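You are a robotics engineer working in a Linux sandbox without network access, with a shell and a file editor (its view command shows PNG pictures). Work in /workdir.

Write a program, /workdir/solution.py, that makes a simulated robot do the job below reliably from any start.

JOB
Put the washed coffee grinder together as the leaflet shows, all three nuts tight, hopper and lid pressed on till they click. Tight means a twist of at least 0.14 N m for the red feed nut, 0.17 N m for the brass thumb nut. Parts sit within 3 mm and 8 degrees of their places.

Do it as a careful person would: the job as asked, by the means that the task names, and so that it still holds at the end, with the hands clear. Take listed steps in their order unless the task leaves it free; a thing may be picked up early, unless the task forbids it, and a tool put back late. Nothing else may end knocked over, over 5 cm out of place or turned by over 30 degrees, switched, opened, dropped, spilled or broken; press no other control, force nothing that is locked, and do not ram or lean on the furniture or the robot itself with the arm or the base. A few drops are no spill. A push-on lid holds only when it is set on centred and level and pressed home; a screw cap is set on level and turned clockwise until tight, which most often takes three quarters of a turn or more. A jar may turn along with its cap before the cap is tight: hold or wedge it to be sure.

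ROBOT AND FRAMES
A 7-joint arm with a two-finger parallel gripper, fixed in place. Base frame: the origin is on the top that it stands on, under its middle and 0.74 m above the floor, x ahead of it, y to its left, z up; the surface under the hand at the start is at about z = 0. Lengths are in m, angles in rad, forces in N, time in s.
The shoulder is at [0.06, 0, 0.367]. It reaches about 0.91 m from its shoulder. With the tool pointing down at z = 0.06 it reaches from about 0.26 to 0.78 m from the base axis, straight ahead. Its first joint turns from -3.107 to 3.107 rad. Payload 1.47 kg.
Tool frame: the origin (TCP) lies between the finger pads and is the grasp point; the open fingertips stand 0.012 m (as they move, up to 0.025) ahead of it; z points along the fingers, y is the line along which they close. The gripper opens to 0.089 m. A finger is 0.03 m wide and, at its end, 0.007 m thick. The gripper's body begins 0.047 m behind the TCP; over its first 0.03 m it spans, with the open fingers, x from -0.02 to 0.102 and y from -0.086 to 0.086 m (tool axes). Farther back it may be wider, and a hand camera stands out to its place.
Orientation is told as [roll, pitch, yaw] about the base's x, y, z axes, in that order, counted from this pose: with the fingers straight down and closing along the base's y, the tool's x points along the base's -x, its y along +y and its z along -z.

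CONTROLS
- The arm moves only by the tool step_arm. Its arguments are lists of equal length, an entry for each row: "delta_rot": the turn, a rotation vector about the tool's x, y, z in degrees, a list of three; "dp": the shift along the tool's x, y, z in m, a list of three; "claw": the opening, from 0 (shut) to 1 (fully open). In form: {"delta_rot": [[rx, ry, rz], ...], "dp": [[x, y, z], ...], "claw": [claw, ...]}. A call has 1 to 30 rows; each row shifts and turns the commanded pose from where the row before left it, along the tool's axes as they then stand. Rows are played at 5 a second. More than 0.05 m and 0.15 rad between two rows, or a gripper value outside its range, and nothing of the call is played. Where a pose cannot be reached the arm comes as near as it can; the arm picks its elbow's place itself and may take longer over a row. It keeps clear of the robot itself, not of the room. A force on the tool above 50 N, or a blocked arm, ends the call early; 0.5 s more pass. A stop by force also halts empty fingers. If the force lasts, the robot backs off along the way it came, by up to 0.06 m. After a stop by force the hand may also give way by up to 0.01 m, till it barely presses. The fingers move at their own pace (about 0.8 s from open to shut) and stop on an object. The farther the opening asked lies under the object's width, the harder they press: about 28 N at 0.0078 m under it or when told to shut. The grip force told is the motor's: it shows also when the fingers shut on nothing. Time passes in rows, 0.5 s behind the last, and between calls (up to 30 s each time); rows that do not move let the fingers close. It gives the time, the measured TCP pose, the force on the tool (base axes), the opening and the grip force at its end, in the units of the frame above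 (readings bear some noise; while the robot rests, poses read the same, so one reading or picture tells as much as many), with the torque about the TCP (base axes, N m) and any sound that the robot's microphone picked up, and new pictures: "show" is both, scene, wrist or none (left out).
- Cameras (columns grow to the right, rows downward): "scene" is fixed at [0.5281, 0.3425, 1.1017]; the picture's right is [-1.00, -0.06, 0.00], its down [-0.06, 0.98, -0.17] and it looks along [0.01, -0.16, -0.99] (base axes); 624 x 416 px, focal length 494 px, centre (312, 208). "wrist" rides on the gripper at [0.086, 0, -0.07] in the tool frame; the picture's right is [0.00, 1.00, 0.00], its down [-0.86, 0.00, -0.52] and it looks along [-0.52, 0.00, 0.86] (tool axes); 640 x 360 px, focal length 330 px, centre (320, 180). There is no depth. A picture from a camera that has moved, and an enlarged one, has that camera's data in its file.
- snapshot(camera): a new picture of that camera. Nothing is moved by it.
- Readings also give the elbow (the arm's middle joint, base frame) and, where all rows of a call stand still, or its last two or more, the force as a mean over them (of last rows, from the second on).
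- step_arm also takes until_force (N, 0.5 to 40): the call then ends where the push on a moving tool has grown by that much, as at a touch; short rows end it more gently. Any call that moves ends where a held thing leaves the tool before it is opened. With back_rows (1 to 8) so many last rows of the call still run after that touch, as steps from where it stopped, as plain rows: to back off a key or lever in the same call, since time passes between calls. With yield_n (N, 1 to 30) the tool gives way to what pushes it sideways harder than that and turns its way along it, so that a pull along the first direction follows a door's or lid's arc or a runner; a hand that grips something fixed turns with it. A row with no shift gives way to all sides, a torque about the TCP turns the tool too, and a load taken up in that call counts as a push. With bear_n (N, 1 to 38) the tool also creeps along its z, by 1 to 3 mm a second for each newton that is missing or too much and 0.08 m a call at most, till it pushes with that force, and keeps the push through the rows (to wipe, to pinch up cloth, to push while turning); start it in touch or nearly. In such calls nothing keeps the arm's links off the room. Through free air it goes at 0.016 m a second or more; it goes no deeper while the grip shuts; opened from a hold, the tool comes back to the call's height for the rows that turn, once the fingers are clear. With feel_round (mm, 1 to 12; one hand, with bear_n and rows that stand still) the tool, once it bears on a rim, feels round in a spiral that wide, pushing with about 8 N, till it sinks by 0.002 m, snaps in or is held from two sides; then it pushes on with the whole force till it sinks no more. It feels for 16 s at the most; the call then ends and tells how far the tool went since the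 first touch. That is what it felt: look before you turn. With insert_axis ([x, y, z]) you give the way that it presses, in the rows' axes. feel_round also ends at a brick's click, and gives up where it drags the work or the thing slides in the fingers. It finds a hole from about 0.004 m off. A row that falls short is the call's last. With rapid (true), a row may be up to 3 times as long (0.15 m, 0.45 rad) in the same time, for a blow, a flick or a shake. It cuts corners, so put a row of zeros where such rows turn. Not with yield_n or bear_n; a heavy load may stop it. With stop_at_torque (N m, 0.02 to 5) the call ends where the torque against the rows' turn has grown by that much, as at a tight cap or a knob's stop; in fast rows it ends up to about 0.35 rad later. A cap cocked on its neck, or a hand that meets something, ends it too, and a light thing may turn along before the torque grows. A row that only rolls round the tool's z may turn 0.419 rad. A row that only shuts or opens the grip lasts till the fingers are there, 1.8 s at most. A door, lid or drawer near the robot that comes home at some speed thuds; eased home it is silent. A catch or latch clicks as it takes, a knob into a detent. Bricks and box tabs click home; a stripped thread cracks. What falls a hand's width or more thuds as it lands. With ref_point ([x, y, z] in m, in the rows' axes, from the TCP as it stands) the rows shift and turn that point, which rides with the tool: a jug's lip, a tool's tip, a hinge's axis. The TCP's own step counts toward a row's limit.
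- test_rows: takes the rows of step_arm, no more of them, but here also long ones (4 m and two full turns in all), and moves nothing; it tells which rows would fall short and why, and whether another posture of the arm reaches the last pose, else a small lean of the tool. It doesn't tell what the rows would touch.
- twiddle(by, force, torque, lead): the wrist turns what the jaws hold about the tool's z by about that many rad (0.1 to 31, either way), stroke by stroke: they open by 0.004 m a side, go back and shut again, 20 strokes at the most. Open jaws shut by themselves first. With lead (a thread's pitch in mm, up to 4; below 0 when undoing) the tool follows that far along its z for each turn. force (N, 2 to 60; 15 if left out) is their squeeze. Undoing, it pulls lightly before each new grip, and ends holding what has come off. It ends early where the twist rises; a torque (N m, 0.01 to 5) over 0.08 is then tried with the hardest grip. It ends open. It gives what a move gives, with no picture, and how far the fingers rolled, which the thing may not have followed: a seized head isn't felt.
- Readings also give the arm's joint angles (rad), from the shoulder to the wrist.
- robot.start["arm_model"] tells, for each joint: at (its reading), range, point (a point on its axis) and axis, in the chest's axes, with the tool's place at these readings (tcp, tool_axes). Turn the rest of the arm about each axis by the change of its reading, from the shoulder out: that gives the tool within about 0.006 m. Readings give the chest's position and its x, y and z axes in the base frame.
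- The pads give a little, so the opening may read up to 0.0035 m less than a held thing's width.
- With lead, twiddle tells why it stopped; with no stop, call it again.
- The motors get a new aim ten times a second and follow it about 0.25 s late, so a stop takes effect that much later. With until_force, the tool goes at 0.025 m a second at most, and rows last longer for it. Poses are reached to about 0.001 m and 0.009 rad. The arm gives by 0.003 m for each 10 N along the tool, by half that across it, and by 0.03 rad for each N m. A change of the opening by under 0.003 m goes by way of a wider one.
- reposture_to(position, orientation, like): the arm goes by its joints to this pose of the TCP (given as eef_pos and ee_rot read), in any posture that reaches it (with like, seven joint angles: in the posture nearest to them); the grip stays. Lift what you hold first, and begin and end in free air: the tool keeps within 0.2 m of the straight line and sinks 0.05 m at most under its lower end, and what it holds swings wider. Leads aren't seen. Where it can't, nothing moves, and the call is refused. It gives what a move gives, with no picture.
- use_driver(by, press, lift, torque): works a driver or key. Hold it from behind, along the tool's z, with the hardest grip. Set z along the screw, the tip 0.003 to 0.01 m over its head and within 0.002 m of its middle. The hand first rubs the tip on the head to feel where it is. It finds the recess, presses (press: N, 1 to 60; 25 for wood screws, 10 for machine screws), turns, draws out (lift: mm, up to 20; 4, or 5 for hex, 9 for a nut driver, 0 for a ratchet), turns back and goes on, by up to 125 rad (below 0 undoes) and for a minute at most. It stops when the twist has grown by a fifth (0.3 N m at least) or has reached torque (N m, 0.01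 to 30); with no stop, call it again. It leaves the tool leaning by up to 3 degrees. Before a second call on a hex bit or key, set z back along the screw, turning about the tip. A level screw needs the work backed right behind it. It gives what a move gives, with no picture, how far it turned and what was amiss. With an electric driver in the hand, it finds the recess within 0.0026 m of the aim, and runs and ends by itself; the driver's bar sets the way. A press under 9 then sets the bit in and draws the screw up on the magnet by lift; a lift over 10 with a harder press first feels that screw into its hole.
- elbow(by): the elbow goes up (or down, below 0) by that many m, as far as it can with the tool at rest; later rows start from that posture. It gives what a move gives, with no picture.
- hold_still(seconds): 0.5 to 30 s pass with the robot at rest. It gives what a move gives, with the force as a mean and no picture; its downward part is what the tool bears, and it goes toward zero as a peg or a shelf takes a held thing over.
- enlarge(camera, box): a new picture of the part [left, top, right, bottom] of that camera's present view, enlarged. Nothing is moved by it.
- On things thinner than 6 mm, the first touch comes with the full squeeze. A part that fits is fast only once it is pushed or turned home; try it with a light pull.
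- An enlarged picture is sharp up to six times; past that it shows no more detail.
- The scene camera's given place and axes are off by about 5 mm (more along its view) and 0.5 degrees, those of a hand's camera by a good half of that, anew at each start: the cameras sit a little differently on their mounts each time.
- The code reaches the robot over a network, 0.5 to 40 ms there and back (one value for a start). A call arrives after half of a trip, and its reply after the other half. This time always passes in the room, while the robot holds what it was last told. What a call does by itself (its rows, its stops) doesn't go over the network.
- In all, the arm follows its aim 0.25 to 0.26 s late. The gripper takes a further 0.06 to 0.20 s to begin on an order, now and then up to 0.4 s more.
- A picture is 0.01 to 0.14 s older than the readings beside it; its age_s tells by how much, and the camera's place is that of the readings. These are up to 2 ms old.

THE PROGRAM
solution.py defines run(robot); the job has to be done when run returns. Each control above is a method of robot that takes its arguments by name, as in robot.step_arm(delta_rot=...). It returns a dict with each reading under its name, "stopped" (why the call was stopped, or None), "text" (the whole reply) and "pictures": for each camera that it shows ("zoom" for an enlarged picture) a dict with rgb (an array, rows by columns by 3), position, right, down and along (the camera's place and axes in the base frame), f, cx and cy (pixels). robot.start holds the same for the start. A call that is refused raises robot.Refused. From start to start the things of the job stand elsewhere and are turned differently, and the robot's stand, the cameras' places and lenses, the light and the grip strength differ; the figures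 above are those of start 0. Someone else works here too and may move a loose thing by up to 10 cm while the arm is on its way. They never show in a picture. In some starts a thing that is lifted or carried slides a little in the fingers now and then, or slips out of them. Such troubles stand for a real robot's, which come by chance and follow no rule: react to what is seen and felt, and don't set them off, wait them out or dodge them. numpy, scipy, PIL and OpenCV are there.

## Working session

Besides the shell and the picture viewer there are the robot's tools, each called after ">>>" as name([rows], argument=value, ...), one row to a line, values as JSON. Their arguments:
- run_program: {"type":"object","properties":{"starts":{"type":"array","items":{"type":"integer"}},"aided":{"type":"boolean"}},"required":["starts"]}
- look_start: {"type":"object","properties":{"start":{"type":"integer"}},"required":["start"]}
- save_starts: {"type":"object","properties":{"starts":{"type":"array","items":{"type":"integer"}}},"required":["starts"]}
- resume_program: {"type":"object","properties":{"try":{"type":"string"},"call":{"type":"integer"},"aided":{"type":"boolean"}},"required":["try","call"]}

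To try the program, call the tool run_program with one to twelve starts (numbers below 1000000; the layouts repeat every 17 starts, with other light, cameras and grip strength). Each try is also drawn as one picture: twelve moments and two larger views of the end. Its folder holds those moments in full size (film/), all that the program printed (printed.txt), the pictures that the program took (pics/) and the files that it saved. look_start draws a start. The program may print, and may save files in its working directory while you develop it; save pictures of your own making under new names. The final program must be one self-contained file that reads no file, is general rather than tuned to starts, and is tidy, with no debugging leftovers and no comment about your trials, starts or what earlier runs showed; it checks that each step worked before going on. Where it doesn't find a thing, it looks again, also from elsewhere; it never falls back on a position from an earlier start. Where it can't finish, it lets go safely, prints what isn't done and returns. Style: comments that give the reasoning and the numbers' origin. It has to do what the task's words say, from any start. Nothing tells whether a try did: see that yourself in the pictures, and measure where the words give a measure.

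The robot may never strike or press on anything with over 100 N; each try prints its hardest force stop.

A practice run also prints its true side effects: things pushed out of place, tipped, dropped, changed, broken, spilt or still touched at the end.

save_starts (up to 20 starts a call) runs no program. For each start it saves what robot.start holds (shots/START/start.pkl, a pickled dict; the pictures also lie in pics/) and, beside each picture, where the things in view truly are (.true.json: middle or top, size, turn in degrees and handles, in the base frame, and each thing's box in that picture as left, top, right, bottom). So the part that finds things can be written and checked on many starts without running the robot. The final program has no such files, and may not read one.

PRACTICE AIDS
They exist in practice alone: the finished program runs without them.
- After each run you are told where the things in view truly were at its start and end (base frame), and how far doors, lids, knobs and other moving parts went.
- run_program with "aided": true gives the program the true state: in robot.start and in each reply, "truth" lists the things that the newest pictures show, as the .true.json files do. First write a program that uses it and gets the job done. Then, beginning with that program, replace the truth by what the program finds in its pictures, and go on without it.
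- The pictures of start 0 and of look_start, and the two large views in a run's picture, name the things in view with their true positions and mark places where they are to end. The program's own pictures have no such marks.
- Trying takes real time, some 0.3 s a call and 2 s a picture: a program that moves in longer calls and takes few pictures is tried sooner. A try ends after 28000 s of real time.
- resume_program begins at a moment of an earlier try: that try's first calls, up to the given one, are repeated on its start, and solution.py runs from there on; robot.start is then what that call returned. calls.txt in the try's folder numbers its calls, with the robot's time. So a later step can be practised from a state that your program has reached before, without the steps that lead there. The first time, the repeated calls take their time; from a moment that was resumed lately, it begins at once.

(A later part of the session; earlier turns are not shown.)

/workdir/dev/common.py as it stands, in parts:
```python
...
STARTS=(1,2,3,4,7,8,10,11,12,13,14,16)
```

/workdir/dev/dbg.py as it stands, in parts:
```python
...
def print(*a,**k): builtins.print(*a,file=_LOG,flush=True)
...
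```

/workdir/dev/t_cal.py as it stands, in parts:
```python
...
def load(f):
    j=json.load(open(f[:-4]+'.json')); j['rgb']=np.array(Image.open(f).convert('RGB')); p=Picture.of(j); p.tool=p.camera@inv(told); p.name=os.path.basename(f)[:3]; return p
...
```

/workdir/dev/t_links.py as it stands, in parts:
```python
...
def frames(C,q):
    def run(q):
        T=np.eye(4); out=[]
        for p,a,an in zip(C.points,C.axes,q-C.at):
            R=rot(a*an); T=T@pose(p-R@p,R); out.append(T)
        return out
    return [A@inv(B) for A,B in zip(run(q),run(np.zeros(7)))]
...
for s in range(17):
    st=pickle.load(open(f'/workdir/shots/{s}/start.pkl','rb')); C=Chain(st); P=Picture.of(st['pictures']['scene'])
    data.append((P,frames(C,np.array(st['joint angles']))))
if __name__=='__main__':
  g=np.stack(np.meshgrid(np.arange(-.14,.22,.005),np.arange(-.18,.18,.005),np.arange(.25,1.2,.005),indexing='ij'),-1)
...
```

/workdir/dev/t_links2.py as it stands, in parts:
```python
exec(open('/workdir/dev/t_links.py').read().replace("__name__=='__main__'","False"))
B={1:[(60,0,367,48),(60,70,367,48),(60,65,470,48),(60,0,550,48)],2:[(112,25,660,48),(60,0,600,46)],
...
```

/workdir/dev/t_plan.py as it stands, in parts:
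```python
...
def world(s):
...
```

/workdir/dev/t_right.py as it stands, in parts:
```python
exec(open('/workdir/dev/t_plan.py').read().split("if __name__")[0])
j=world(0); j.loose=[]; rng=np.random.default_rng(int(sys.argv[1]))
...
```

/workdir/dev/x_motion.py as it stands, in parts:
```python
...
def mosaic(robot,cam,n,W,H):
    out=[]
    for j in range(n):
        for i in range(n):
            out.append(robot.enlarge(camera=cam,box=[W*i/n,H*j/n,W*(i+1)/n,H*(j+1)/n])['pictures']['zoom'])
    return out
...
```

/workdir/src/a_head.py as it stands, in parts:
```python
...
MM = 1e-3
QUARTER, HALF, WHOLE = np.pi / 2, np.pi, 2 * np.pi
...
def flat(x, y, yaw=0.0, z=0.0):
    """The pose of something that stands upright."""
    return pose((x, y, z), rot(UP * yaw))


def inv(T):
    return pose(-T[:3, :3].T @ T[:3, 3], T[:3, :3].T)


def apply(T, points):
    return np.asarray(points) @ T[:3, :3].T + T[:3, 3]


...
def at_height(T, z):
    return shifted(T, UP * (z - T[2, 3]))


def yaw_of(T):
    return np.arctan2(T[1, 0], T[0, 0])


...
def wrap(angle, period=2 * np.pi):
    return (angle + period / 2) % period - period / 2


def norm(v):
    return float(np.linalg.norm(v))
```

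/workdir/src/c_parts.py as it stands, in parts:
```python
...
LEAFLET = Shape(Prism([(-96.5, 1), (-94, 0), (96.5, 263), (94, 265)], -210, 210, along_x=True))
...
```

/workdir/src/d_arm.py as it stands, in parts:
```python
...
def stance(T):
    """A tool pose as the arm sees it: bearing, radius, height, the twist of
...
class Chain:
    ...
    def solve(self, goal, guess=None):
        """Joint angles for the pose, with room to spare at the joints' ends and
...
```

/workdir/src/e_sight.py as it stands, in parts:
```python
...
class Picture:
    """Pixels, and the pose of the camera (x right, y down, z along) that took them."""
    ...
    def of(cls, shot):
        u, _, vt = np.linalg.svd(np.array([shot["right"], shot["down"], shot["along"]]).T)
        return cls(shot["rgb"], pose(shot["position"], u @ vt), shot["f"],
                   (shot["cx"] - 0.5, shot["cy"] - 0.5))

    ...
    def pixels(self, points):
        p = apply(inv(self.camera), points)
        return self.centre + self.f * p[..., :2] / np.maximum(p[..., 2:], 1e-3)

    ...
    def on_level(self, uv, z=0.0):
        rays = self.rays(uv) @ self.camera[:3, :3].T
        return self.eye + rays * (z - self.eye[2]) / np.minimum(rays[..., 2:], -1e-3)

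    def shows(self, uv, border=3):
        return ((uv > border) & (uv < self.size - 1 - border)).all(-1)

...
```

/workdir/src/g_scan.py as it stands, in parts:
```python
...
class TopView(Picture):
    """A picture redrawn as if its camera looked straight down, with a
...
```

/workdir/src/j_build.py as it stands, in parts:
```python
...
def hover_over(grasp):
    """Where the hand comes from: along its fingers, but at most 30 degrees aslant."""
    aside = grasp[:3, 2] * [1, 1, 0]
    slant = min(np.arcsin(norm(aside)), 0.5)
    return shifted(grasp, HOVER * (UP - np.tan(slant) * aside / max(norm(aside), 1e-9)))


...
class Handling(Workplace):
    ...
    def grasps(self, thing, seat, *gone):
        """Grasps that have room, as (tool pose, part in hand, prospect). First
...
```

View /tmp/a.png

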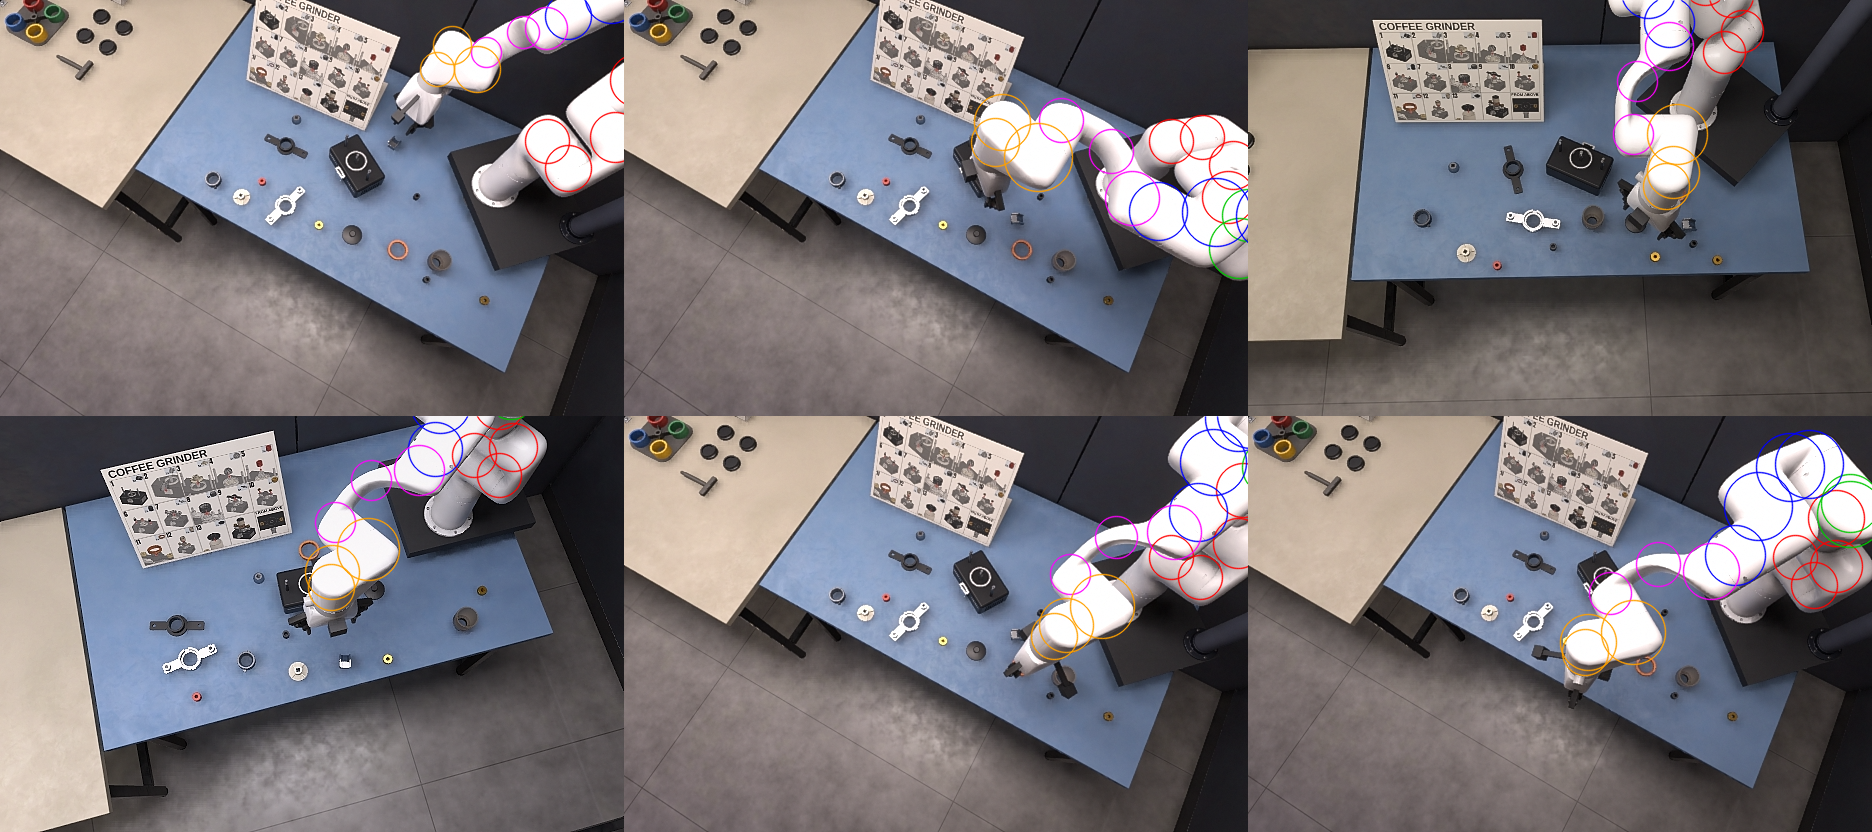

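```bash
cd /workdir; cat > dev/t_wall.py <<'E'
exec(open('/workdir/dev/t_plan.py').read().replace("__name__=='__main__'","False"))
exec(open('/workdir/dev/t_links.py').read().split('data=[]')[0].split('\n',1)[1])
B={1:[(60,65,470,48),(60,0,550,48)],2:[(112,25,660,48),(60,0,600,46)],3:[(112,-70,660,52),(50,-65,690,48),(40,-62,735,46),(35,0,810,44)],4:[(35,0,850,42),(35,-55,910,35),(35,-62,1002,36)],5:[(35,15,1002,54),(-41,0,990,45),(-41,0,1060,42)]}
def ext(C,q,back):
    F=frames(C,q); return max(apply(F[l],np.array(b[:3])*MM)@back+b[3]*MM for l,bs in B.items() for b in bs)
for s in range(17):
    j=world(s); st=pickle.load(open(f'/workdir/shots/{s}/start.pkl','rb'))
    P=mosaic(s)[0] if s in STARTS else Picture.of(st['pictures']['scene'])
    V=TopView(P); hull=cv2.convexHull(cv2.findNonZero(V.table.astype('u1'))); c=V.on_level(cv2.approxPolyDP(hull,4,True)[:,0].astype(float))
    ly=yaw_of(j.leaflet); E=[]
    for a,b in zip(c,np.roll(c,1,0)):
        d=wrap(np.arctan2(*(b-a)[1::-1])-ly,QUARTER); inside=P.shows(P.pixels((a+b)/2),15)
        if inside and abs(d)<.3: E.append((norm(b-a),d))
    E.sort(reverse=True); W=flat(0,0,ly+E[0][1]); h=apply(inv(W),c); lb=apply(inv(W)@j.leaflet,LEAFLET.points)[:,1].max()
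    back=W[:3,1]; C=j.arm.chain; out=[]
    for t in j.loose:
        r=next(j.grasps(t,t.kind.seats[0]),None)
        if r is None: continue
        T=hover_over(r[0]); q=C.solve(T); q2=C.solve(at_height(T,.3)); out.append((max(ext(C,q,back),ext(C,q2,back) if q2 is not None else 0),t.kind.name.split()[-1],stance(T)[0],stance(T)[1]))
    o=max(out)
    print(s,'yaw %.1f'%np.degrees(yaw_of(W)),'edges',[(round(l,2),round(np.degrees(d),1)) for l,d in E[:3]],'back %.3f front %.3f leaf %.3f end %.2f'%(h[:,1].max(),h[:,1].min(),lb,h[:,0].max()),'| arm %.3f %s b%.2f r%.2f'%o,'start %.3f'%ext(C,np.array(st['joint angles']),back),flush=True)
E
OMP_NUM_THREADS=1 python3 dev/t_wall.py 2>&1 | sed 's/np.float64//g'
```

```text
0 yaw -179.8 edges [(1.18, (-3.8)), (0.63, (-3.7))] back 0.360 front -0.311 leaf 0.327 end 0.14 | arm 0.225 nut b0.68 r0.21 start 0.116
1 yaw 135.1 edges [(1.19, (1.1)), (0.64, (1.1)), (0.52, (0.1))] back 0.358 front -0.320 leaf 0.314 end 0.09 | arm 0.193 nut b0.08 r0.24 start 0.144
Traceback (most recent call last):
  File "/workdir/dev/t_wall.py", line 14, in <module>
    E.sort(reverse=True); W=flat(0,0,ly+E[0][1]); h=apply(inv(W),c); lb=apply(inv(W)@j.leaflet,LEAFLET.points)[:,1].max()
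                                        ~^^^
IndexError: list index out of range
```

```bash
cd /workdir; sed -i 's/ and abs(d)<.3//' dev/t_wall.py; OMP_NUM_THREADS=1 python3 dev/t_wall.py 2>&1 | sed 's/np.float64//g'
```

```text
0 yaw -179.8 edges [(1.18, (-3.8)), (0.63, (-3.7)), (0.59, (22.4))] back 0.360 front -0.311 leaf 0.327 end 0.14 | arm 0.225 nut b0.68 r0.21 start 0.116
1 yaw 135.1 edges [(1.19, (1.1)), (0.64, (1.1)), (0.52, (0.1))] back 0.358 front -0.320 leaf 0.314 end 0.09 | arm 0.193 nut b0.08 r0.24 start 0.144
2 yaw 135.8 edges [(1.19, (17.8)), (1.05, (17.4)), (0.69, (18.1))] back 0.279 front -0.414 leaf 0.217 end 0.16 | arm 0.197 lid b0.89 r0.22 start 0.066
3 yaw 180.0 edges [(1.18, (10.0)), (0.69, (9.8)), (0.5, (43.9))] back 0.273 front -0.414 leaf 0.253 end 0.14 | arm 0.196 chute b0.61 r0.27 start 0.073
4 yaw 134.6 edges [(1.19, (2.6)), (0.93, (3.0)), (0.69, (2.2))] back 0.220 front -0.472 leaf 0.185 end 0.26 | arm 0.187 sleeve b-0.16 r0.16 start 0.073
Traceback (most recent call last):
  File "/workdir/dev/t_wall.py", line 10, in <module>
    ly=yaw_of(j.leaflet); E=[]
  File "<string>", line 62, in yaw_of
TypeError: 'NoneType' object is not subscriptable
```

```bash
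cd /workdir && wc -l src/*.py dev/*.py && cat dev/build.sh && cat src/a_head.py src/b_shapes.py src/c_parts.py
```

```text
    89 src/a_head.py
   161 src/b_shapes.py
   138 src/c_parts.py
   189 src/d_arm.py
   140 src/e_sight.py
    90 src/f_room.py
   215 src/g_scan.py
    50 src/h_eyes.py
   316 src/i_job.py
   327 src/j_build.py
   218 src/k_fit.py
    77 dev/base0.py
    26 dev/cands.py
    31 dev/common.py
    73 dev/dbg.py
    21 dev/fit_base.py
    17 dev/fit_base2.py
    22 dev/fit_base3.py
    20 dev/fit_base4.py
    23 dev/fit_base5.py
    59 dev/fit_parts.py
   111 dev/shapefit.py
    26 dev/t_cal.py
    12 dev/t_hand.py
    30 dev/t_links.py
    20 dev/t_links2.py
    28 dev/t_plan.py
    15 dev/t_rests.py
    21 dev/t_right.py
     8 dev/t_scan.py
    17 dev/t_seat.py
    21 dev/t_wall.py
    16 dev/x_feel.py
    45 dev/x_first.py
    13 dev/x_hand.py
    46 dev/x_motion.py
    16 dev/x_null.py
     1 dev/x_pull.py
    19 dev/x_survey.py
  2767 total
#!/bin/bash
# usage: build.sh extra_files...   -> solution.py
cd /workdir; cat "$@" > solution.py; python3 -m py_compile solution.py && wc -l solution.py
"""Assembles the coffee grinder in the order of its leaflet."""
import itertools

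import cv2
import numpy as np
from scipy.spatial.transform import Rotation

MM = 1e-3
QUARTER, HALF, WHOLE = np.pi / 2, np.pi, 2 * np.pi
UP = np.array([0.0, 0.0, 1.0])


class Trouble(Exception):
    """A step did not work; the message says what was seen or felt."""


class Slipped(Trouble):
    """The part has left the fingers."""


# ------------------------------------------------------------------ poses

def rot(vector):
    angle = norm(vector)
    x, y, z = np.asarray(vector) / max(angle, 1e-12)
    K = np.array([[0, -z, y], [z, 0, -x], [-y, x, 0]])
    return np.eye(3) + np.sin(angle) * K + (1 - np.cos(angle)) * K @ K


def rotvec(matrix):
    return Rotation.from_matrix(matrix[:3, :3]).as_rotvec()


def pose(place=(0, 0, 0), axes=np.eye(3)):
    T = np.eye(4)
    T[:3, :3], T[:3, 3] = axes, place
    return T


def flat(x, y, yaw=0.0, z=0.0):
    """The pose of something that stands upright."""
    return pose((x, y, z), rot(UP * yaw))


def inv(T):
    return pose(-T[:3, :3].T @ T[:3, 3], T[:3, :3].T)


def apply(T, points):
    return np.asarray(points) @ T[:3, :3].T + T[:3, 3]


def shifted(T, by):
    return pose(T[:3, 3] + by, T[:3, :3])


def at_height(T, z):
    return shifted(T, UP * (z - T[2, 3]))


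def yaw_of(T):
    return np.arctan2(T[1, 0], T[0, 0])


def tilt_of(T):
    return np.arccos(np.clip(T[2, 2], -1, 1))


def stands(T):
    return tilt_of(T) < 0.1


def apart(A, B):
    """The level distance between two poses."""
    return norm(A[:2, 3] - B[:2, 3])


def close(A, B, shift, turn):
    return norm((A - B)[:3, 3]) < shift and norm(rotvec(inv(A) @ B)) < turn


def wrap(angle, period=2 * np.pi):
    return (angle + period / 2) % period - period / 2


def norm(v):
    return float(np.linalg.norm(v))



# ----------------------------------------------------------------- shapes

class Outline:
    """A polygon (mm) with a fast test for points well inside it."""
    CELL = 0.1

    def __init__(self, corners):
        self.corners = np.array(corners, float)
        self.mask = None

    def contains(self, u, v, grow):
        if self.mask is None:
            self.origin = self.corners.min(0) - 1
            cells = (self.corners - self.origin) / self.CELL
            mask = np.zeros(cells.max(0).astype(int)[::-1] + 11, np.uint8)
            cv2.fillPoly(mask, [np.round(cells).astype(np.int32)], 1)
            change = cv2.dilate if grow else cv2.erode
            self.mask = change(mask, np.ones((5, 5), np.uint8)).astype(bool)
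        h, w = self.mask.shape
        col = np.clip((u - self.origin[0]) / self.CELL + 0.5, 0, w - 1).astype(int)
        row = np.clip((v - self.origin[1]) / self.CELL + 0.5, 0, h - 1).astype(int)
        return self.mask[row, col]


def line(a, b, step):
    """Points along a straight edge, each with the edge's direction."""
    a, b = np.asarray(a, float), np.asarray(b, float)
    length = norm(b - a)
    n = int(length / step + 0.37)
    along = (np.arange(n) + 0.5) / max(n, 1)
    return np.hstack([a + np.outer(along, b - a),
                      np.tile((b - a) / max(length, 1e-9), (n, 1))])


class Lathe:
    """A profile of (radius, height) points, turned about an upright axis.
    A point with a third entry is a corner too soft to show as an edge."""

    def __init__(self, profile, x=0.0, cut=False):
        self.sharp = [p for p in profile if len(p) == 2 and p[0] > 0]
        self.profile = np.array([p[:2] for p in profile], float)
        self.outline = Outline([(r if r > 0 else -1, z) for r, z in self.profile])
        self.x, self.cut = x, cut

    def contains(self, p):
        return self.outline.contains(np.hypot(p[..., 0] - self.x, p[..., 1]),
                                     p[..., 2], self.cut)

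    def creases(self, step):
        found = []
        for r, z in self.sharp:
            n = max(20, int(2 * np.pi * r / step + 0.37))
            a = np.arange(n) * 2 * np.pi / n
            c, s = np.cos(a), np.sin(a)
            found.append(np.c_[r * c + self.x, r * s, np.full(n, z), -s, c, np.zeros(n)])
        return found

    def contours(self, eye, step):
        """Where the line of sight grazes a wall, the wall shows an edge too."""
        found = []
        away = np.hypot(eye[0] - self.x, eye[1]) + 1e-9
        bearing = np.arctan2(eye[1], eye[0] - self.x)
        for (r0, z0), (r1, z1) in zip(self.profile, self.profile[1:]):
            if z1 - z0 > 1.5 and r0 > 0 and not self.cut:
                cosine = (r0 + (r1 - r0) / (z1 - z0) * (eye[2] - z0)) / away
                if abs(cosine) < 0.98:
                    for a in bearing + np.array([1, -1]) * np.arccos(cosine):
                        c, s = np.cos(a), np.sin(a)
                        found.append(line((r0 * c + self.x, r0 * s, z0),
                                          (r1 * c + self.x, r1 * s, z1), step))
        return found


class Prism:
    """An outline drawn out from lo to hi: upward, or along x for a (y, z) one."""

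    def __init__(self, corners, lo, hi, along_x=False, cut=False):
        self.outline, self.lo, self.hi, self.cut = Outline(corners), lo, hi, cut
        self.order = [1, 2, 0] if along_x else [0, 1, 2]

    def contains(self, p):
        u, v, w = (p[..., i] for i in self.order)
        slack = 0.2 if self.cut else -0.2
        return ((w > self.lo - slack) & (w < self.hi + slack)
                & self.outline.contains(u, v, self.cut))

    def contours(self, eye, step):
        return []

    def creases(self, step):
        back, found = np.argsort(self.order), []
        corners = self.outline.corners
        for a, b in zip(corners, np.roll(corners, 1, 0)):
            for p, q in ((np.r_[a, self.lo], np.r_[b, self.lo]),
                         (np.r_[a, self.hi], np.r_[b, self.hi]),
                         (np.r_[a, self.lo], np.r_[a, self.hi])):
                found.append(line(p[back], q[back], step))
        return found


def box(x0, x1, y0, y1, z0, z1, cut=False):
    return Prism([(x0, y0), (x1, y0), (x1, y1), (x0, y1)], z0, z1, cut=cut)


class Shape:
    """Solids and cuts, given in mm; the methods speak metres."""

    def __init__(self, *solids):
        self.solids = solids
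        self.lumps = [np.vstack(s.creases(4.0) + s.contours(np.array([1e3, 0, 0]), 4.0))[:, :3] * MM
                      for s in solids if not s.cut]
        self.points = np.vstack(self.lumps)
        self.lo, self.hi = self.points.min(0), self.points.max(0)
        self.height = self.hi[2]
        self.radius = np.hypot(*self.points[:, :2].T).max()
        self.step = max(0.8, self.radius / MM / 50)
        edges = np.vstack([e for s in solids for e in s.creases(self.step)])
        # A true edge has the solid right beside it, which a cut's need not.
        around = 0.7 * np.array(list(itertools.product((-1, 1), repeat=3)))
        self.creases = edges[self.contains(edges[:, None, :3] + around).any(1)]
        self.sketches = {}
        grid = np.stack(np.meshgrid(*np.linspace(self.lo, self.hi, 30).T), -1).reshape(-1, 3)
        self.weight = grid[self.contains(grid / MM)].mean(0)  # its centre of gravity

    def contains(self, p):
        inside = np.zeros(p.shape[:-1], bool)
        for s in self.solids:
            inside = inside & ~s.contains(p) if s.cut else inside | s.contains(p)
        return inside

    def hides(self, points, eye):
        """Which of the points have the shape between them and the eye."""
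        p, ray = points / MM, eye / MM - points / MM
        ray /= np.linalg.norm(ray, axis=1, keepdims=True)
        safe = np.where(np.abs(ray) < 1e-9, 1e-9, ray)
        t0, t1 = (self.lo / MM - 1 - p) / safe, (self.hi / MM + 1 - p) / safe
        near = np.maximum(np.minimum(t0, t1).max(1), 0.4)
        far = np.maximum(t0, t1).min(1)
        hidden, meets = np.zeros(len(p), bool), far > near
        if meets.any():
            t = near[meets, None] + (far - near)[meets, None] * np.linspace(0, 1, 36) ** 1.5
            hidden[meets] = self.contains(p[meets, None] + t[..., None] * ray[meets, None]).any(1)
        return hidden

    def edges(self, eye, most=2000):
        """Points and directions of the edges that show from the eye."""
        e = np.vstack([self.creases]
                      + [e for s in self.solids for e in s.contours(eye / MM, self.step)])
        e = e[::1 + len(e) // most]
        e = e[~self.hides(e[:, :3] * MM, eye)]
        return e[:, :3] * MM, e[:, 3:]

    def sketch(self, eye):
        """Fewer edges, as seen from about that way, kept for the next search."""
        way = tuple(np.round(5 * eye / norm(eye)))
        if way not in self.sketches:
            self.sketches[way] = self.edges(np.array(way) / 8, most=280)
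        return self.sketches[way]


# ------------------------------------------------------------------ parts
# Sizes are in mm, measured in close pictures from the hand camera. Each part's
# origin is under its axis, at its foot. The base's x runs through its studs,
# and its pocket is on the -y side.

def stud(x, top):
    return Lathe([(0, 68, 0), (3.92, 68, 0), (3.92, top - 1.2, 0), (3.0, top), (0, top)], x)


def tube(radius, bore, height, outer_chamfer, inner_chamfer):
    return Lathe([(bore, 0), (radius, 0), (radius, height - outer_chamfer),
                  (radius - outer_chamfer, height), (bore + inner_chamfer, height),
                  (bore, height - inner_chamfer, 0)])


def square_hole(height):
    return box(-4.85, 4.85, -4.85, 4.85, -1, height, cut=True)


def stud_holes(radius, height):
    return [Lathe([(0, 0), (radius, 0, 0), (radius, height), (0, height)], x, cut=True)
            for x in (-60, 60)]


def vane(turn):
    corners = np.array([(-23.9, -1, 0), (23.9, -1, 0), (23.9, 1, 0), (-23.9, 1, 0)])
    return Prism((corners @ rot(UP * turn).T)[:, :2], 1, 8.6)


BASE = Shape(
    box(-79.2, 79.2, -44.35, 54.1, 0, 65.2),  # as its rounded edges appear
    Lathe([(26.5, 68, 0), (29.9, 68, 0), (29.9, 81.4, 0), (29.5, 81.8), (26.5, 81.8)]),
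    stud(-60, 136.2), stud(60, 136.2), stud(0, 122.1), box(-4.43, 4.43, -4.43, 4.43, 68, 107.3),
    box(-17.7, 17.7, -57.8, -44, 34, 55.7), box(-12.55, 12.55, -54.6, -48.5, 36, 55.7, cut=True))
CHUTE_SIDE = [(18.25, 18), (18.25, 32.2), (-1.6, 32.2), (-19.6, 14.1), (-19.6, 0), (-13.7, 0),
              (4.3, 18)]
CHUTE = Shape(
    Prism(CHUTE_SIDE, 11.1, 13.8, along_x=True), Prism(CHUTE_SIDE, -13.8, -11.1, along_x=True),
    Prism([(18.25, 18), (18.25, 20.9), (2.4, 20.9), (-19.6, 0.3), (-13.7, 0), (4.3, 18)],
          -11.1, 11.1, along_x=True),
    box(-11.9, 11.9, 11.85, 16.7, 0, 19))
SWEEPER = Shape(Lathe([(0, 0), (24.7, 0), (24.7, 2.9), (10.5, 2.9), (10.5, 20), (0, 20)]),
                vane(np.pi / 4), vane(-np.pi / 4), square_hole(20))
CONE = Shape(Lathe([(0, 0), (15.25, 0), (15.25, 7.6), (9.7, 18), (0, 18)]), square_hole(18))
RED_NUT = Shape(tube(10.76, 4.3, 19, 0.9, 0.7))
SLEEVE = Shape(tube(8.93, 4.62, 20, 0.5, 0.4))
CARRIER = Shape(
    Lathe([(19.1, 0), (29.05, 0), (29.05, 21.9), (24.36, 21.9), (24.36, 11.4), (19.1, 11.4)]),
    box(-5.2, 5.2, 23, 35, 11.4, 21.9, cut=True), box(-5.2, 5.2, -35, -23, 11.4, 21.9, cut=True),
    box(27, 71.6, -11.8, 11.8, 7.9, 17.5), box(-71.6, -27, -11.8, 11.8, 7.9, 17.5),
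    *[Lathe([(0, 17.5, 0), (8.7, 17.5, 0), (8.7, 34), (0, 34)], x) for x in (-60, 60)],
    *stud_holes(4.67, 34))
RING_BURR = Shape(Lathe([(16, 0, 0), (22.45, 0), (22.45, 21.8), (18.9, 21.8), (13.9, 6)]),
                  box(-3.5, 3.5, 21, 28.1, 2.5, 8.8), box(-3.5, 3.5, -28.1, -21, 2.5, 8.8))
PLATE = Shape(
    Lathe([(17.3, 0), (29, 0), (29, 5), (21.4, 5), (21.4, 21.8), (17.9, 21.8), (17.3, 20.8, 0)]),
    box(27, 71.9, -11.9, 11.9, 0, 5.2), box(-71.9, -27, -11.9, 11.9, 0, 5.2),
    *stud_holes(4.53, 5.2))
BRASS_NUT = Shape(Lathe([(4.17, 0, 0), (8.5, 0), (8.5, 4.9, 0), (12.4, 4.9), (12.4, 15),
                         (11.4, 16), (4.97, 16), (4.17, 15.2, 0)]))
SCALE_RING = Shape(tube(28, 22.33, 13, 0.7, 1.1))
HOPPER = Shape(Lathe([(13.6, 0), (17, 0), (17, 10, 0), (22, 10), (22, 14), (28.1, 30, 0),
                      (28.1, 68), (25.1, 68), (25.1, 30, 0), (13.6, 14)]))
LID = Shape(Lathe([(0, 0), (23, 0), (24.5, 7.2, 0), (28.96, 7.2), (28.96, 11), (7.95, 12, 0),
                   (9.3, 24.2), (7.54, 26), (0, 26)]))
# The leaflet is a board that leans back, its lower edge at -y.
LEAFLET = Shape(Prism([(-96.5, 1), (-94, 0), (96.5, 263), (94, 265)], -210, 210, along_x=True))


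ANY_WAY = np.arange(24) * WHOLE / 24
ACROSS, ALONG = np.array([0, HALF]), np.array([QUARTER, -QUARTER])
ASKEW = np.add.outer(ACROSS, [-0.55, -0.3, 0, 0.3, 0.55]).ravel()  # as far as the arms allow


class Grip:
    """One way to hold a part, in mm: how wide it is there, and how high over
    its foot the fingertips end and the pads bear. ways are the hand's
    headings, from the part's x."""

    def __init__(self, width, tips, bears, ways=ANY_WAY):
        self.width, self.tips, self.bears, self.ways = width * MM, tips * MM, bears * MM, ways


class Kind:
    """What there is to know about one kind of part; lengths are given in mm.

    core: the radius of its widest round patch, seen from above
    period: the turn after which it looks the same; 0 if it is round
    hue: log(red / blue) and log(red / green), less those of the table
    grips: the first is for fitting it, any others for fetching it
    seats: its places on the base, as (x, y, z of its foot)
    entry: how high over its seat it meets its stud, shaft or socket
    lies: the other ways in which it can come to rest (those in which its centre
        of gravity is lowest), in degrees about its x, or about its x and y"""

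    def __init__(self, name, shape, core, period, hue, grips=(), seats=(), entry=0, lies=()):
        self.name, self.shape, self.period, self.grips = name, shape, period, grips
        self.hue, self.core, self.entry = np.array(hue), core * MM, entry * MM
        self.seats = [pose(np.array(seat) * MM) for seat in seats]
        self.rests = [set_on(shape, pose(axes=rot(np.radians(np.r_[turn, 0, 0][:3]))), 0)
                      for turn in (0,) + tuple(lies)]


def set_on(shape, T, level):
    """The pose, raised or lowered till the shape touches that level."""
    return shifted(T, UP * (level - apply(T, shape.points)[:, 2].min()))


REVERSIBLE = (RED_NUT, SLEEVE, SCALE_RING)  # alike at both ends
THREADED, CLICKING = (RED_NUT, BRASS_NUT), (HOPPER, LID)
GRINDER = Kind("grinder base", BASE, 62, WHOLE, (0.3, 0.16))
STEPS = [  # in the leaflet's order
    Kind("grounds chute", CHUTE, 17, WHOLE, (0.23, 0.12),
         [Grip(27.6, 20, 27, ALONG), Grip(37, 2, 16, ACROSS)], [(0, -66, 38)], 18,
         [135, -85, 180, (0, 90), (0, -90)]),
    Kind("grounds sweeper", SWEEPER, 25, QUARTER, (0.45, 0.2),
         [Grip(21, 10, 18), Grip(49.4, 1.5, 2)], [(0, 0, 70)], 52, [130, 180]),
    Kind("cone burr", CONE, 15, QUARTER, (0.05, 0.03),
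         [Grip(30.5, 1.5, 6.5)], [(0, 0, 90)], 32, [118, 180]),
    Kind("red feed nut", RED_NUT, 11, 0, (0.93, 0.7),
         [Grip(21.5, 4, 13)], [(0, 0, 108)], 14, [90]),
    Kind("spacer sleeve", SLEEVE, 9, 0, (0.21, 0.11),
         [Grip(17.9, 5, 14)], [(-60, 0, 70), (60, 0, 70)], 66, [90]),
    Kind("burr carrier", CARRIER, 29, HALF, (0.3, 0.13),
         [Grip(57.5, 6, 15, ASKEW)], [(0, 0, 82)], 46, [149, 180, 90]),
    Kind("ring burr", RING_BURR, 23, HALF, (0.1, 0.06),
         [Grip(45, 12, 19)], [(0, 0, 94)], 34, [180, (0, 90)]),
    Kind("throat plate", PLATE, 29, HALF, (0.3, 0.15),
         [Grip(42.8, 7, 16), Grip(58, 1.5, 3, ASKEW)], [(0, 0, 116)], 20, [180, 114]),
    Kind("brass thumb nut", BRASS_NUT, 12.4, 0, (1.2, 0.33),
         [Grip(24.8, 4, 12)], [(-60, 0, 121.5), (60, 0, 121.5)], 15, [180, 90, 51]),
    Kind("orange scale ring", SCALE_RING, 28, 0, (0.8, 0.38),
         [Grip(56, 2, 9)], [(0, 0, 121.5)], 17, [90]),
    Kind("bean hopper", HOPPER, 28, 0, (0.45, 0.21),
         [Grip(56.2, 40, 54)], [(0, 0, 128.5)], 10, [84, 180]),
    Kind("grinder lid", LID, 29, 0, (0.32, 0.16),
         [Grip(18.6, 13.5, 23), Grip(57.9, 3, 9)], [(0, 0, 189.5)], 7, [145, 180])]
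```

```bash
cd /workdir && cat src/d_arm.py src/f_room.py
```

```text
# -------------------------------------------------------------------- arm

SHOULDER = np.array([0.06, 0.0, 0.367])
HAND_DOWN = np.diag([1.0, -1.0, -1.0])  # fingers down, camera towards +x
ZERO_TURN = np.diag([-1.0, 1.0, -1.0])  # tool axes at roll = pitch = yaw = 0
FULL_WIDTH = 0.089
MAX_TWIST = 2.3  # the last joint ends at 3.1 rad, and the elbow's swing takes up to 0.7
ROW_SHIFT, ROW_TURN = 0.045, 0.14  # just under what a row allows


def hand(place, heading, lean=0.0):
    """A tool pose: the camera's side faces the heading, and with a lean
    above 0 the fingers point towards that side."""
    return pose(place, rot(UP * heading) @ HAND_DOWN @ rot([0, lean, 0]))


def stance(T):
    """A tool pose as the arm sees it: bearing, radius, height, the twist of
    the wrist, and the lean about the tool's x and y."""
    x, y, z = T[:3, 3]
    bearing = np.arctan2(y, x - SHOULDER[0])
    down = T[:3, :3].T @ -UP
    axis = np.cross(down, UP)
    lean = axis * np.arctan2(norm(axis), down[2]) / max(norm(axis), 1e-12)
    heading = yaw_of(T[:3, :3] @ rot(lean).T)
    return np.array([bearing, np.hypot(x - SHOULDER[0], y), z,
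                     wrap(heading - bearing), lean[0], lean[1]])


def from_stance(s):
    bearing, radius, z, twist = s[:4]
    place = (SHOULDER[0] + radius * np.cos(bearing), radius * np.sin(bearing), z)
    return hand(place, bearing + twist) @ pose(axes=rot([s[4], s[5], 0]))


def arc(A, B):
    """Rows from A to B round the shoulder, never winding the wrist past its stop."""
    a, b = stance(A), stance(B)
    d = b - a
    shift = norm([d[0] * max(a[1], b[1]), d[1], d[2]])
    turn = abs(d[0] + d[3]) + norm(d[4:])
    n = int(np.ceil(max(shift / ROW_SHIFT, turn / ROW_TURN, abs(d[3]) / 0.25, 1e-6)))
    return [from_stance(a + d * k / n) for k in range(1, n + 1)]


def straight(A, B, step=ROW_SHIFT):
    shift, turn = B[:3, 3] - A[:3, 3], rotvec(inv(A) @ B)
    n = int(np.ceil(max(norm(shift) / step, norm(turn) / ROW_TURN, 1e-6)))
    return [pose(A[:3, 3] + shift * k / n, A[:3, :3] @ rot(turn * k / n))
            for k in range(1, n + 1)]


def tip_reach(width):
    """How far the fingertips stand ahead of the TCP. They swing on 55 mm
    links, from 12 mm when open to 25 mm when nearly shut."""
    out = 0.0355 - (FULL_WIDTH - width) / 2
    return np.sqrt(0.055 ** 2 - out ** 2) - 0.030


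class Chain:
    """The arm's joints. The third is left at zero, which keeps the elbow up."""
    FREE = [0, 1, 3, 4, 5, 6]

    def __init__(self, start):
        model = start["arm_model"]
        chest = pose(start["chest position"], np.array(start["chest axes"]).T)
        self.at, self.range = np.array(model["at"]), np.array(model["range"])
        self.points = apply(chest, model["point"])
        self.axes = np.array([chest[:3, :3] @ a / norm(a) for a in model["axis"]])
        self.tool = chest @ pose(model["tcp"], np.array(model["tool_axes"]).T)

    def forward(self, q):
        T, points, axes = np.eye(4), [], []
        for point, axis, angle in zip(self.points, self.axes, q - self.at):
            points.append(apply(T, point))
            axes.append(T[:3, :3] @ axis)
            R = rot(axis * angle)
            T = T @ pose(point - R @ point, R)
        return T @ self.tool, np.array(points), np.array(axes)

    def solve(self, goal, guess=None):
        """Joint angles for the pose, with room to spare at the joints' ends and
        the elbow never quite straight, or None."""
        s = stance(goal)
        q = np.array([s[0], 0.3, 0, 1.8, 0, 1, -s[3]]) if guess is None else guess.copy()
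        low, high = self.range[:, 0] + 0.05, self.range[:, 1] - 0.05
        low[3] = 0.55
        for _ in range(25):
            T, points, axes = self.forward(q)
            # 0.3 m of lever weighs a turn against a shift.
            error = np.r_[goal[:3, 3] - T[:3, 3], 0.3 * rotvec(goal @ inv(T))]
            if norm(error) < 0.5 * MM:
                return q
            J = np.vstack([np.cross(axes, T[:3, 3] - points).T, 0.3 * axes.T])[:, self.FREE]
            step = np.linalg.solve(J.T @ J + 1e-4 * np.eye(6), J.T @ error)
            q[self.FREE] += step * min(1, 0.4 / np.abs(step).max())
            q = np.clip(q, low, high)
        return None


class Arm:
    """The robot's controls, in poses of the base frame."""

    def __init__(self, robot):
        self.robot, self.chain, self.heard = robot, Chain(robot.start), ""
        self.note(robot.start)
        self.aim, self.opening = self.tool, FULL_WIDTH

    def note(self, reply):
        turn = Rotation.from_euler("xyz", reply["ee_rot"]).as_matrix()
        self.tool = pose(reply["eef_pos"], turn @ ZERO_TURN)
        self.width, self.joints = reply["width"], np.array(reply["joint angles"])
        self.stopped = reply.get("stopped") or ""
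        self.heard += reply.get("heard", "")
        self.reply = reply

    def call(self, control, **arguments):
        try:
            self.note(getattr(self.robot, control)(**arguments))
        except self.robot.Refused as refusal:
            raise Trouble("the robot refused: %s" % refusal) from None
        if "left the tool" in self.stopped:
            self.aim = self.tool
            raise Slipped("it has slipped out of the fingers")

    def special(self, control, **arguments):
        """A control that moves the arm by itself, and leaves its aim where it ends."""
        self.call(control, **arguments)
        self.aim = self.tool

    def rest(self):
        self.call("hold_still", seconds=0.5)

    def can_play(self, path):
        """Asks the robot, which alone knows where it would be in its own way."""
        every = 1 + len(path) // 30
        try:
            return "would fall short" not in self.robot.test_rows(
                **self.rows(path[::-every][::-1]))
        except self.robot.Refused:
            return False

    def rows(self, path):
        steps = [inv(A) @ B for A, B in zip([self.aim] + path, path)]
        return dict(delta_rot=[np.degrees(rotvec(S)).tolist() for S in steps],
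                    dp=[S[:3, 3].tolist() for S in steps],
                    claw=[self.opening / FULL_WIDTH] * len(steps))

    def play(self, path, **options):
        """Plays the poses as rows. Tells whether the tool got to the last one."""
        for k in range(0, len(path), 30):
            part = path[k:k + 30]
            self.call("step_arm", **self.rows(part), show="none", **options)
            # The aim stays as commanded, unless the call was cut short.
            if self.stopped or not close(part[-1], self.tool, 6 * MM, 0.04):
                self.aim = self.tool
                return False
            self.aim = part[-1]
        return True

    def move(self, goal, step=ROW_SHIFT, **options):
        return self.play(straight(self.aim, goal, step), **options)

    def lower(self, z, force=5.0, step=2 * MM):
        """Straight down to that height or to a touch; tells whether it touched."""
        goal = at_height(self.aim, z)
        touched = not self.move(goal, step, until_force=force)
        if touched and apart(goal, self.tool) < 3 * MM:
            self.aim = at_height(goal, self.tool[2, 3])  # a touch leaves the aim on its line
        return touched

    def settle(self, goal):
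        """The joints stick by up to 1 mm, so aim past the goal by what is missing."""
        for _ in range(4):
            shift, turn = (goal - self.tool)[:3, 3], rotvec(goal @ inv(self.tool))
            if norm(shift[:2]) < 0.35 * MM and abs(shift[2]) < MM and norm(turn) < 0.006:
                break
            self.move(pose(self.aim[:3, 3] + 0.7 * shift, rot(0.7 * turn) @ self.aim[:3, :3]))

    def unwind(self, joint):
        """Rolls the hand till the last joint is back at that angle."""
        by = joint - self.joints[6]
        rows = int(abs(by) / 0.4) + 1
        self.play([self.aim @ flat(0, 0, by * k / rows) for k in range(1, rows + 1)])

    def grip(self, opening):
        self.opening = float(np.clip(opening, 0, FULL_WIDTH))
        self.play([self.aim] * 4)

# ------------------------------------------------------------------- room

class Block:
    """Room that something takes up: a box at T from lo to hi, or the cylinder
    within it, less its bore. A slope cuts it down to a wedge that rises along its y."""

    def __init__(self, T, lo, hi, cylinder=False, bore=0.0, slope=None):
        lo, hi = np.array(lo), np.array(hi)
        self.frame = T @ pose((lo + hi) / 2)
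        self.half, self.bore, self.slope = (hi - lo) / 2, bore, slope
        self.corner = self.half[:2].min() if cylinder else 0.0

    def distance(self, points):
        p = apply(inv(self.frame), points)
        q = np.abs(p) - self.half
        x, y = q[..., 0] + self.corner, q[..., 1] + self.corner
        side = np.hypot(np.maximum(x, 0), np.maximum(y, 0)) - self.corner
        if self.bore:
            side = np.maximum(side, self.bore - np.hypot(p[..., 0], p[..., 1]))
        distance = np.hypot(np.maximum(side, 0), np.maximum(q[..., 2], 0))
        if self.slope:
            rise = (p[..., 2] - self.slope * p[..., 1]) / np.hypot(1, self.slope)
            return np.maximum(distance, rise)
        return distance


def blocks_of(shape, T):
    if shape is LEAFLET:
        # 10 mm are added for a place that is known from afar only.
        return [Block(T, shape.lo - 0.01 * np.array([1, 2, 0]), shape.hi + 0.01 * np.array([1, 0, 1]),
                      slope=265 / 193)]
    solids = [s for s in shape.solids if not s.cut]
    blocks = [Block(T, lump.min(0), lump.max(0), True, solid.profile[:, 0].min() * MM)
              if isinstance(solid, Lathe) else Block(T, lump.min(0), lump.max(0))
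              for solid, lump in zip(solids, shape.lumps)]
    if shape is BASE:
        blocks.append(Block(T, (-0.08, -0.045, 0), (0.08, 0.055, 0.07)))
    return blocks


# The robot's own stand, as the scene camera shows it: the plate, the round
# foot under it and the arm's column on it.
STAND = [Block(np.eye(4), (-0.13, -0.127, 0.065), (0.144, 0.222, 0.102)),
         Block(np.eye(4), (-0.12, -0.12, 0), (0.12, 0.12, 0.07), cylinder=True),
         Block(np.eye(4), (0.005, -0.055, 0.1), (0.115, 0.055, 0.42), cylinder=True)]

# Any loose part may have been moved unseen, so the hand travels over the tallest.
CLUTTER = Block(np.eye(4), (-2, -2, 0), (2, 2, HOPPER.height))

# One finger as it hides things from the hand camera, 1 mm larger all round:
# its pad's face at y = 0, its tip at z = 0.
FINGER = Shape(box(-17, 17, -1, 8.5, -70, 1), box(-10, 10, 0, 14, -70, -6),
               box(-17, 17, 0, 36, -90, -32))


def fingers(tool, width):
    return [(FINGER, tool @ flat(0, 0, turn) @ pose((0, width / 2, tip_reach(width))))
            for turn in (0, HALF)]


def hand_balls(width):
    """The hand as balls (x, y, z, radius) in the tool frame, from side views of it."""
    # A finger, by (x, y out from its pad, z from its tip, radius) in mm. Its
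    # outer link swings from 33 mm out to 46 mm as the hand shuts.
    finger = [(x, y, z, 0) for x in range(-15, 16, 5) for y in (0, 7) for z in (0, -6, -13, -22)]
    finger += [(x, 7, z, 7) for x in (-9, 0, 9) for z in (-15, -24, -34)]
    shut = 1 - width / FULL_WIDTH
    link = np.linspace((10, -44), (33 + 13 * shut, -79 + 13 * shut), 5)
    finger += [(x, y, z, 10) for x in (-7, 7) for y, z in link]
    finger = np.array(finger) * MM + [0, width / 2, tip_reach(width), 0]
    body = [(x, y, -62, 15) for x in (-6, 13) for y in range(-36, 37, 18)]
    body += [(3, y, z, r) for y in (-24, 0, 24) for z, r in ((-85, 28), (-110, 31))]
    body += [(0, y, -135, 38) for y in (-12, 12)] + [(0, 0, -168, 54), (0, 0, -215, 55)]
    casing = [(-45, y, z, 13) for y in (-14, 0, 14) for z in (-90, -106)]  # on the hand's back
    camera = [(x, y, z, 14) for x, z in ((84, -73), (98, -78), (88, -86))
              for y in (-5, 5)] + [(68, 0, -95, 12), (50, 0, -106, 14)]
    return np.vstack([finger, finger * [1, -1, 1, 1], np.array(body + casing + camera) * MM])


def clearance(poses, balls, blocks):
    """The least gap between the balls, carried through the poses, and the blocks."""
    poses = np.array(poses)
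    points = balls[:, :3] @ poses[:, :3, :3].transpose(0, 2, 1) + poses[:, None, :3, 3]
    gap = 0.05  # more than this is of no interest
    for block in blocks:
        near = block.distance(poses[:, :3, 3]) < 0.2 + 0.15 * (block.half[2] > 0.1)
        if near.any():
            gap = min(gap, (block.distance(points[near]) - balls[:, 3]).min())
    return gap
```

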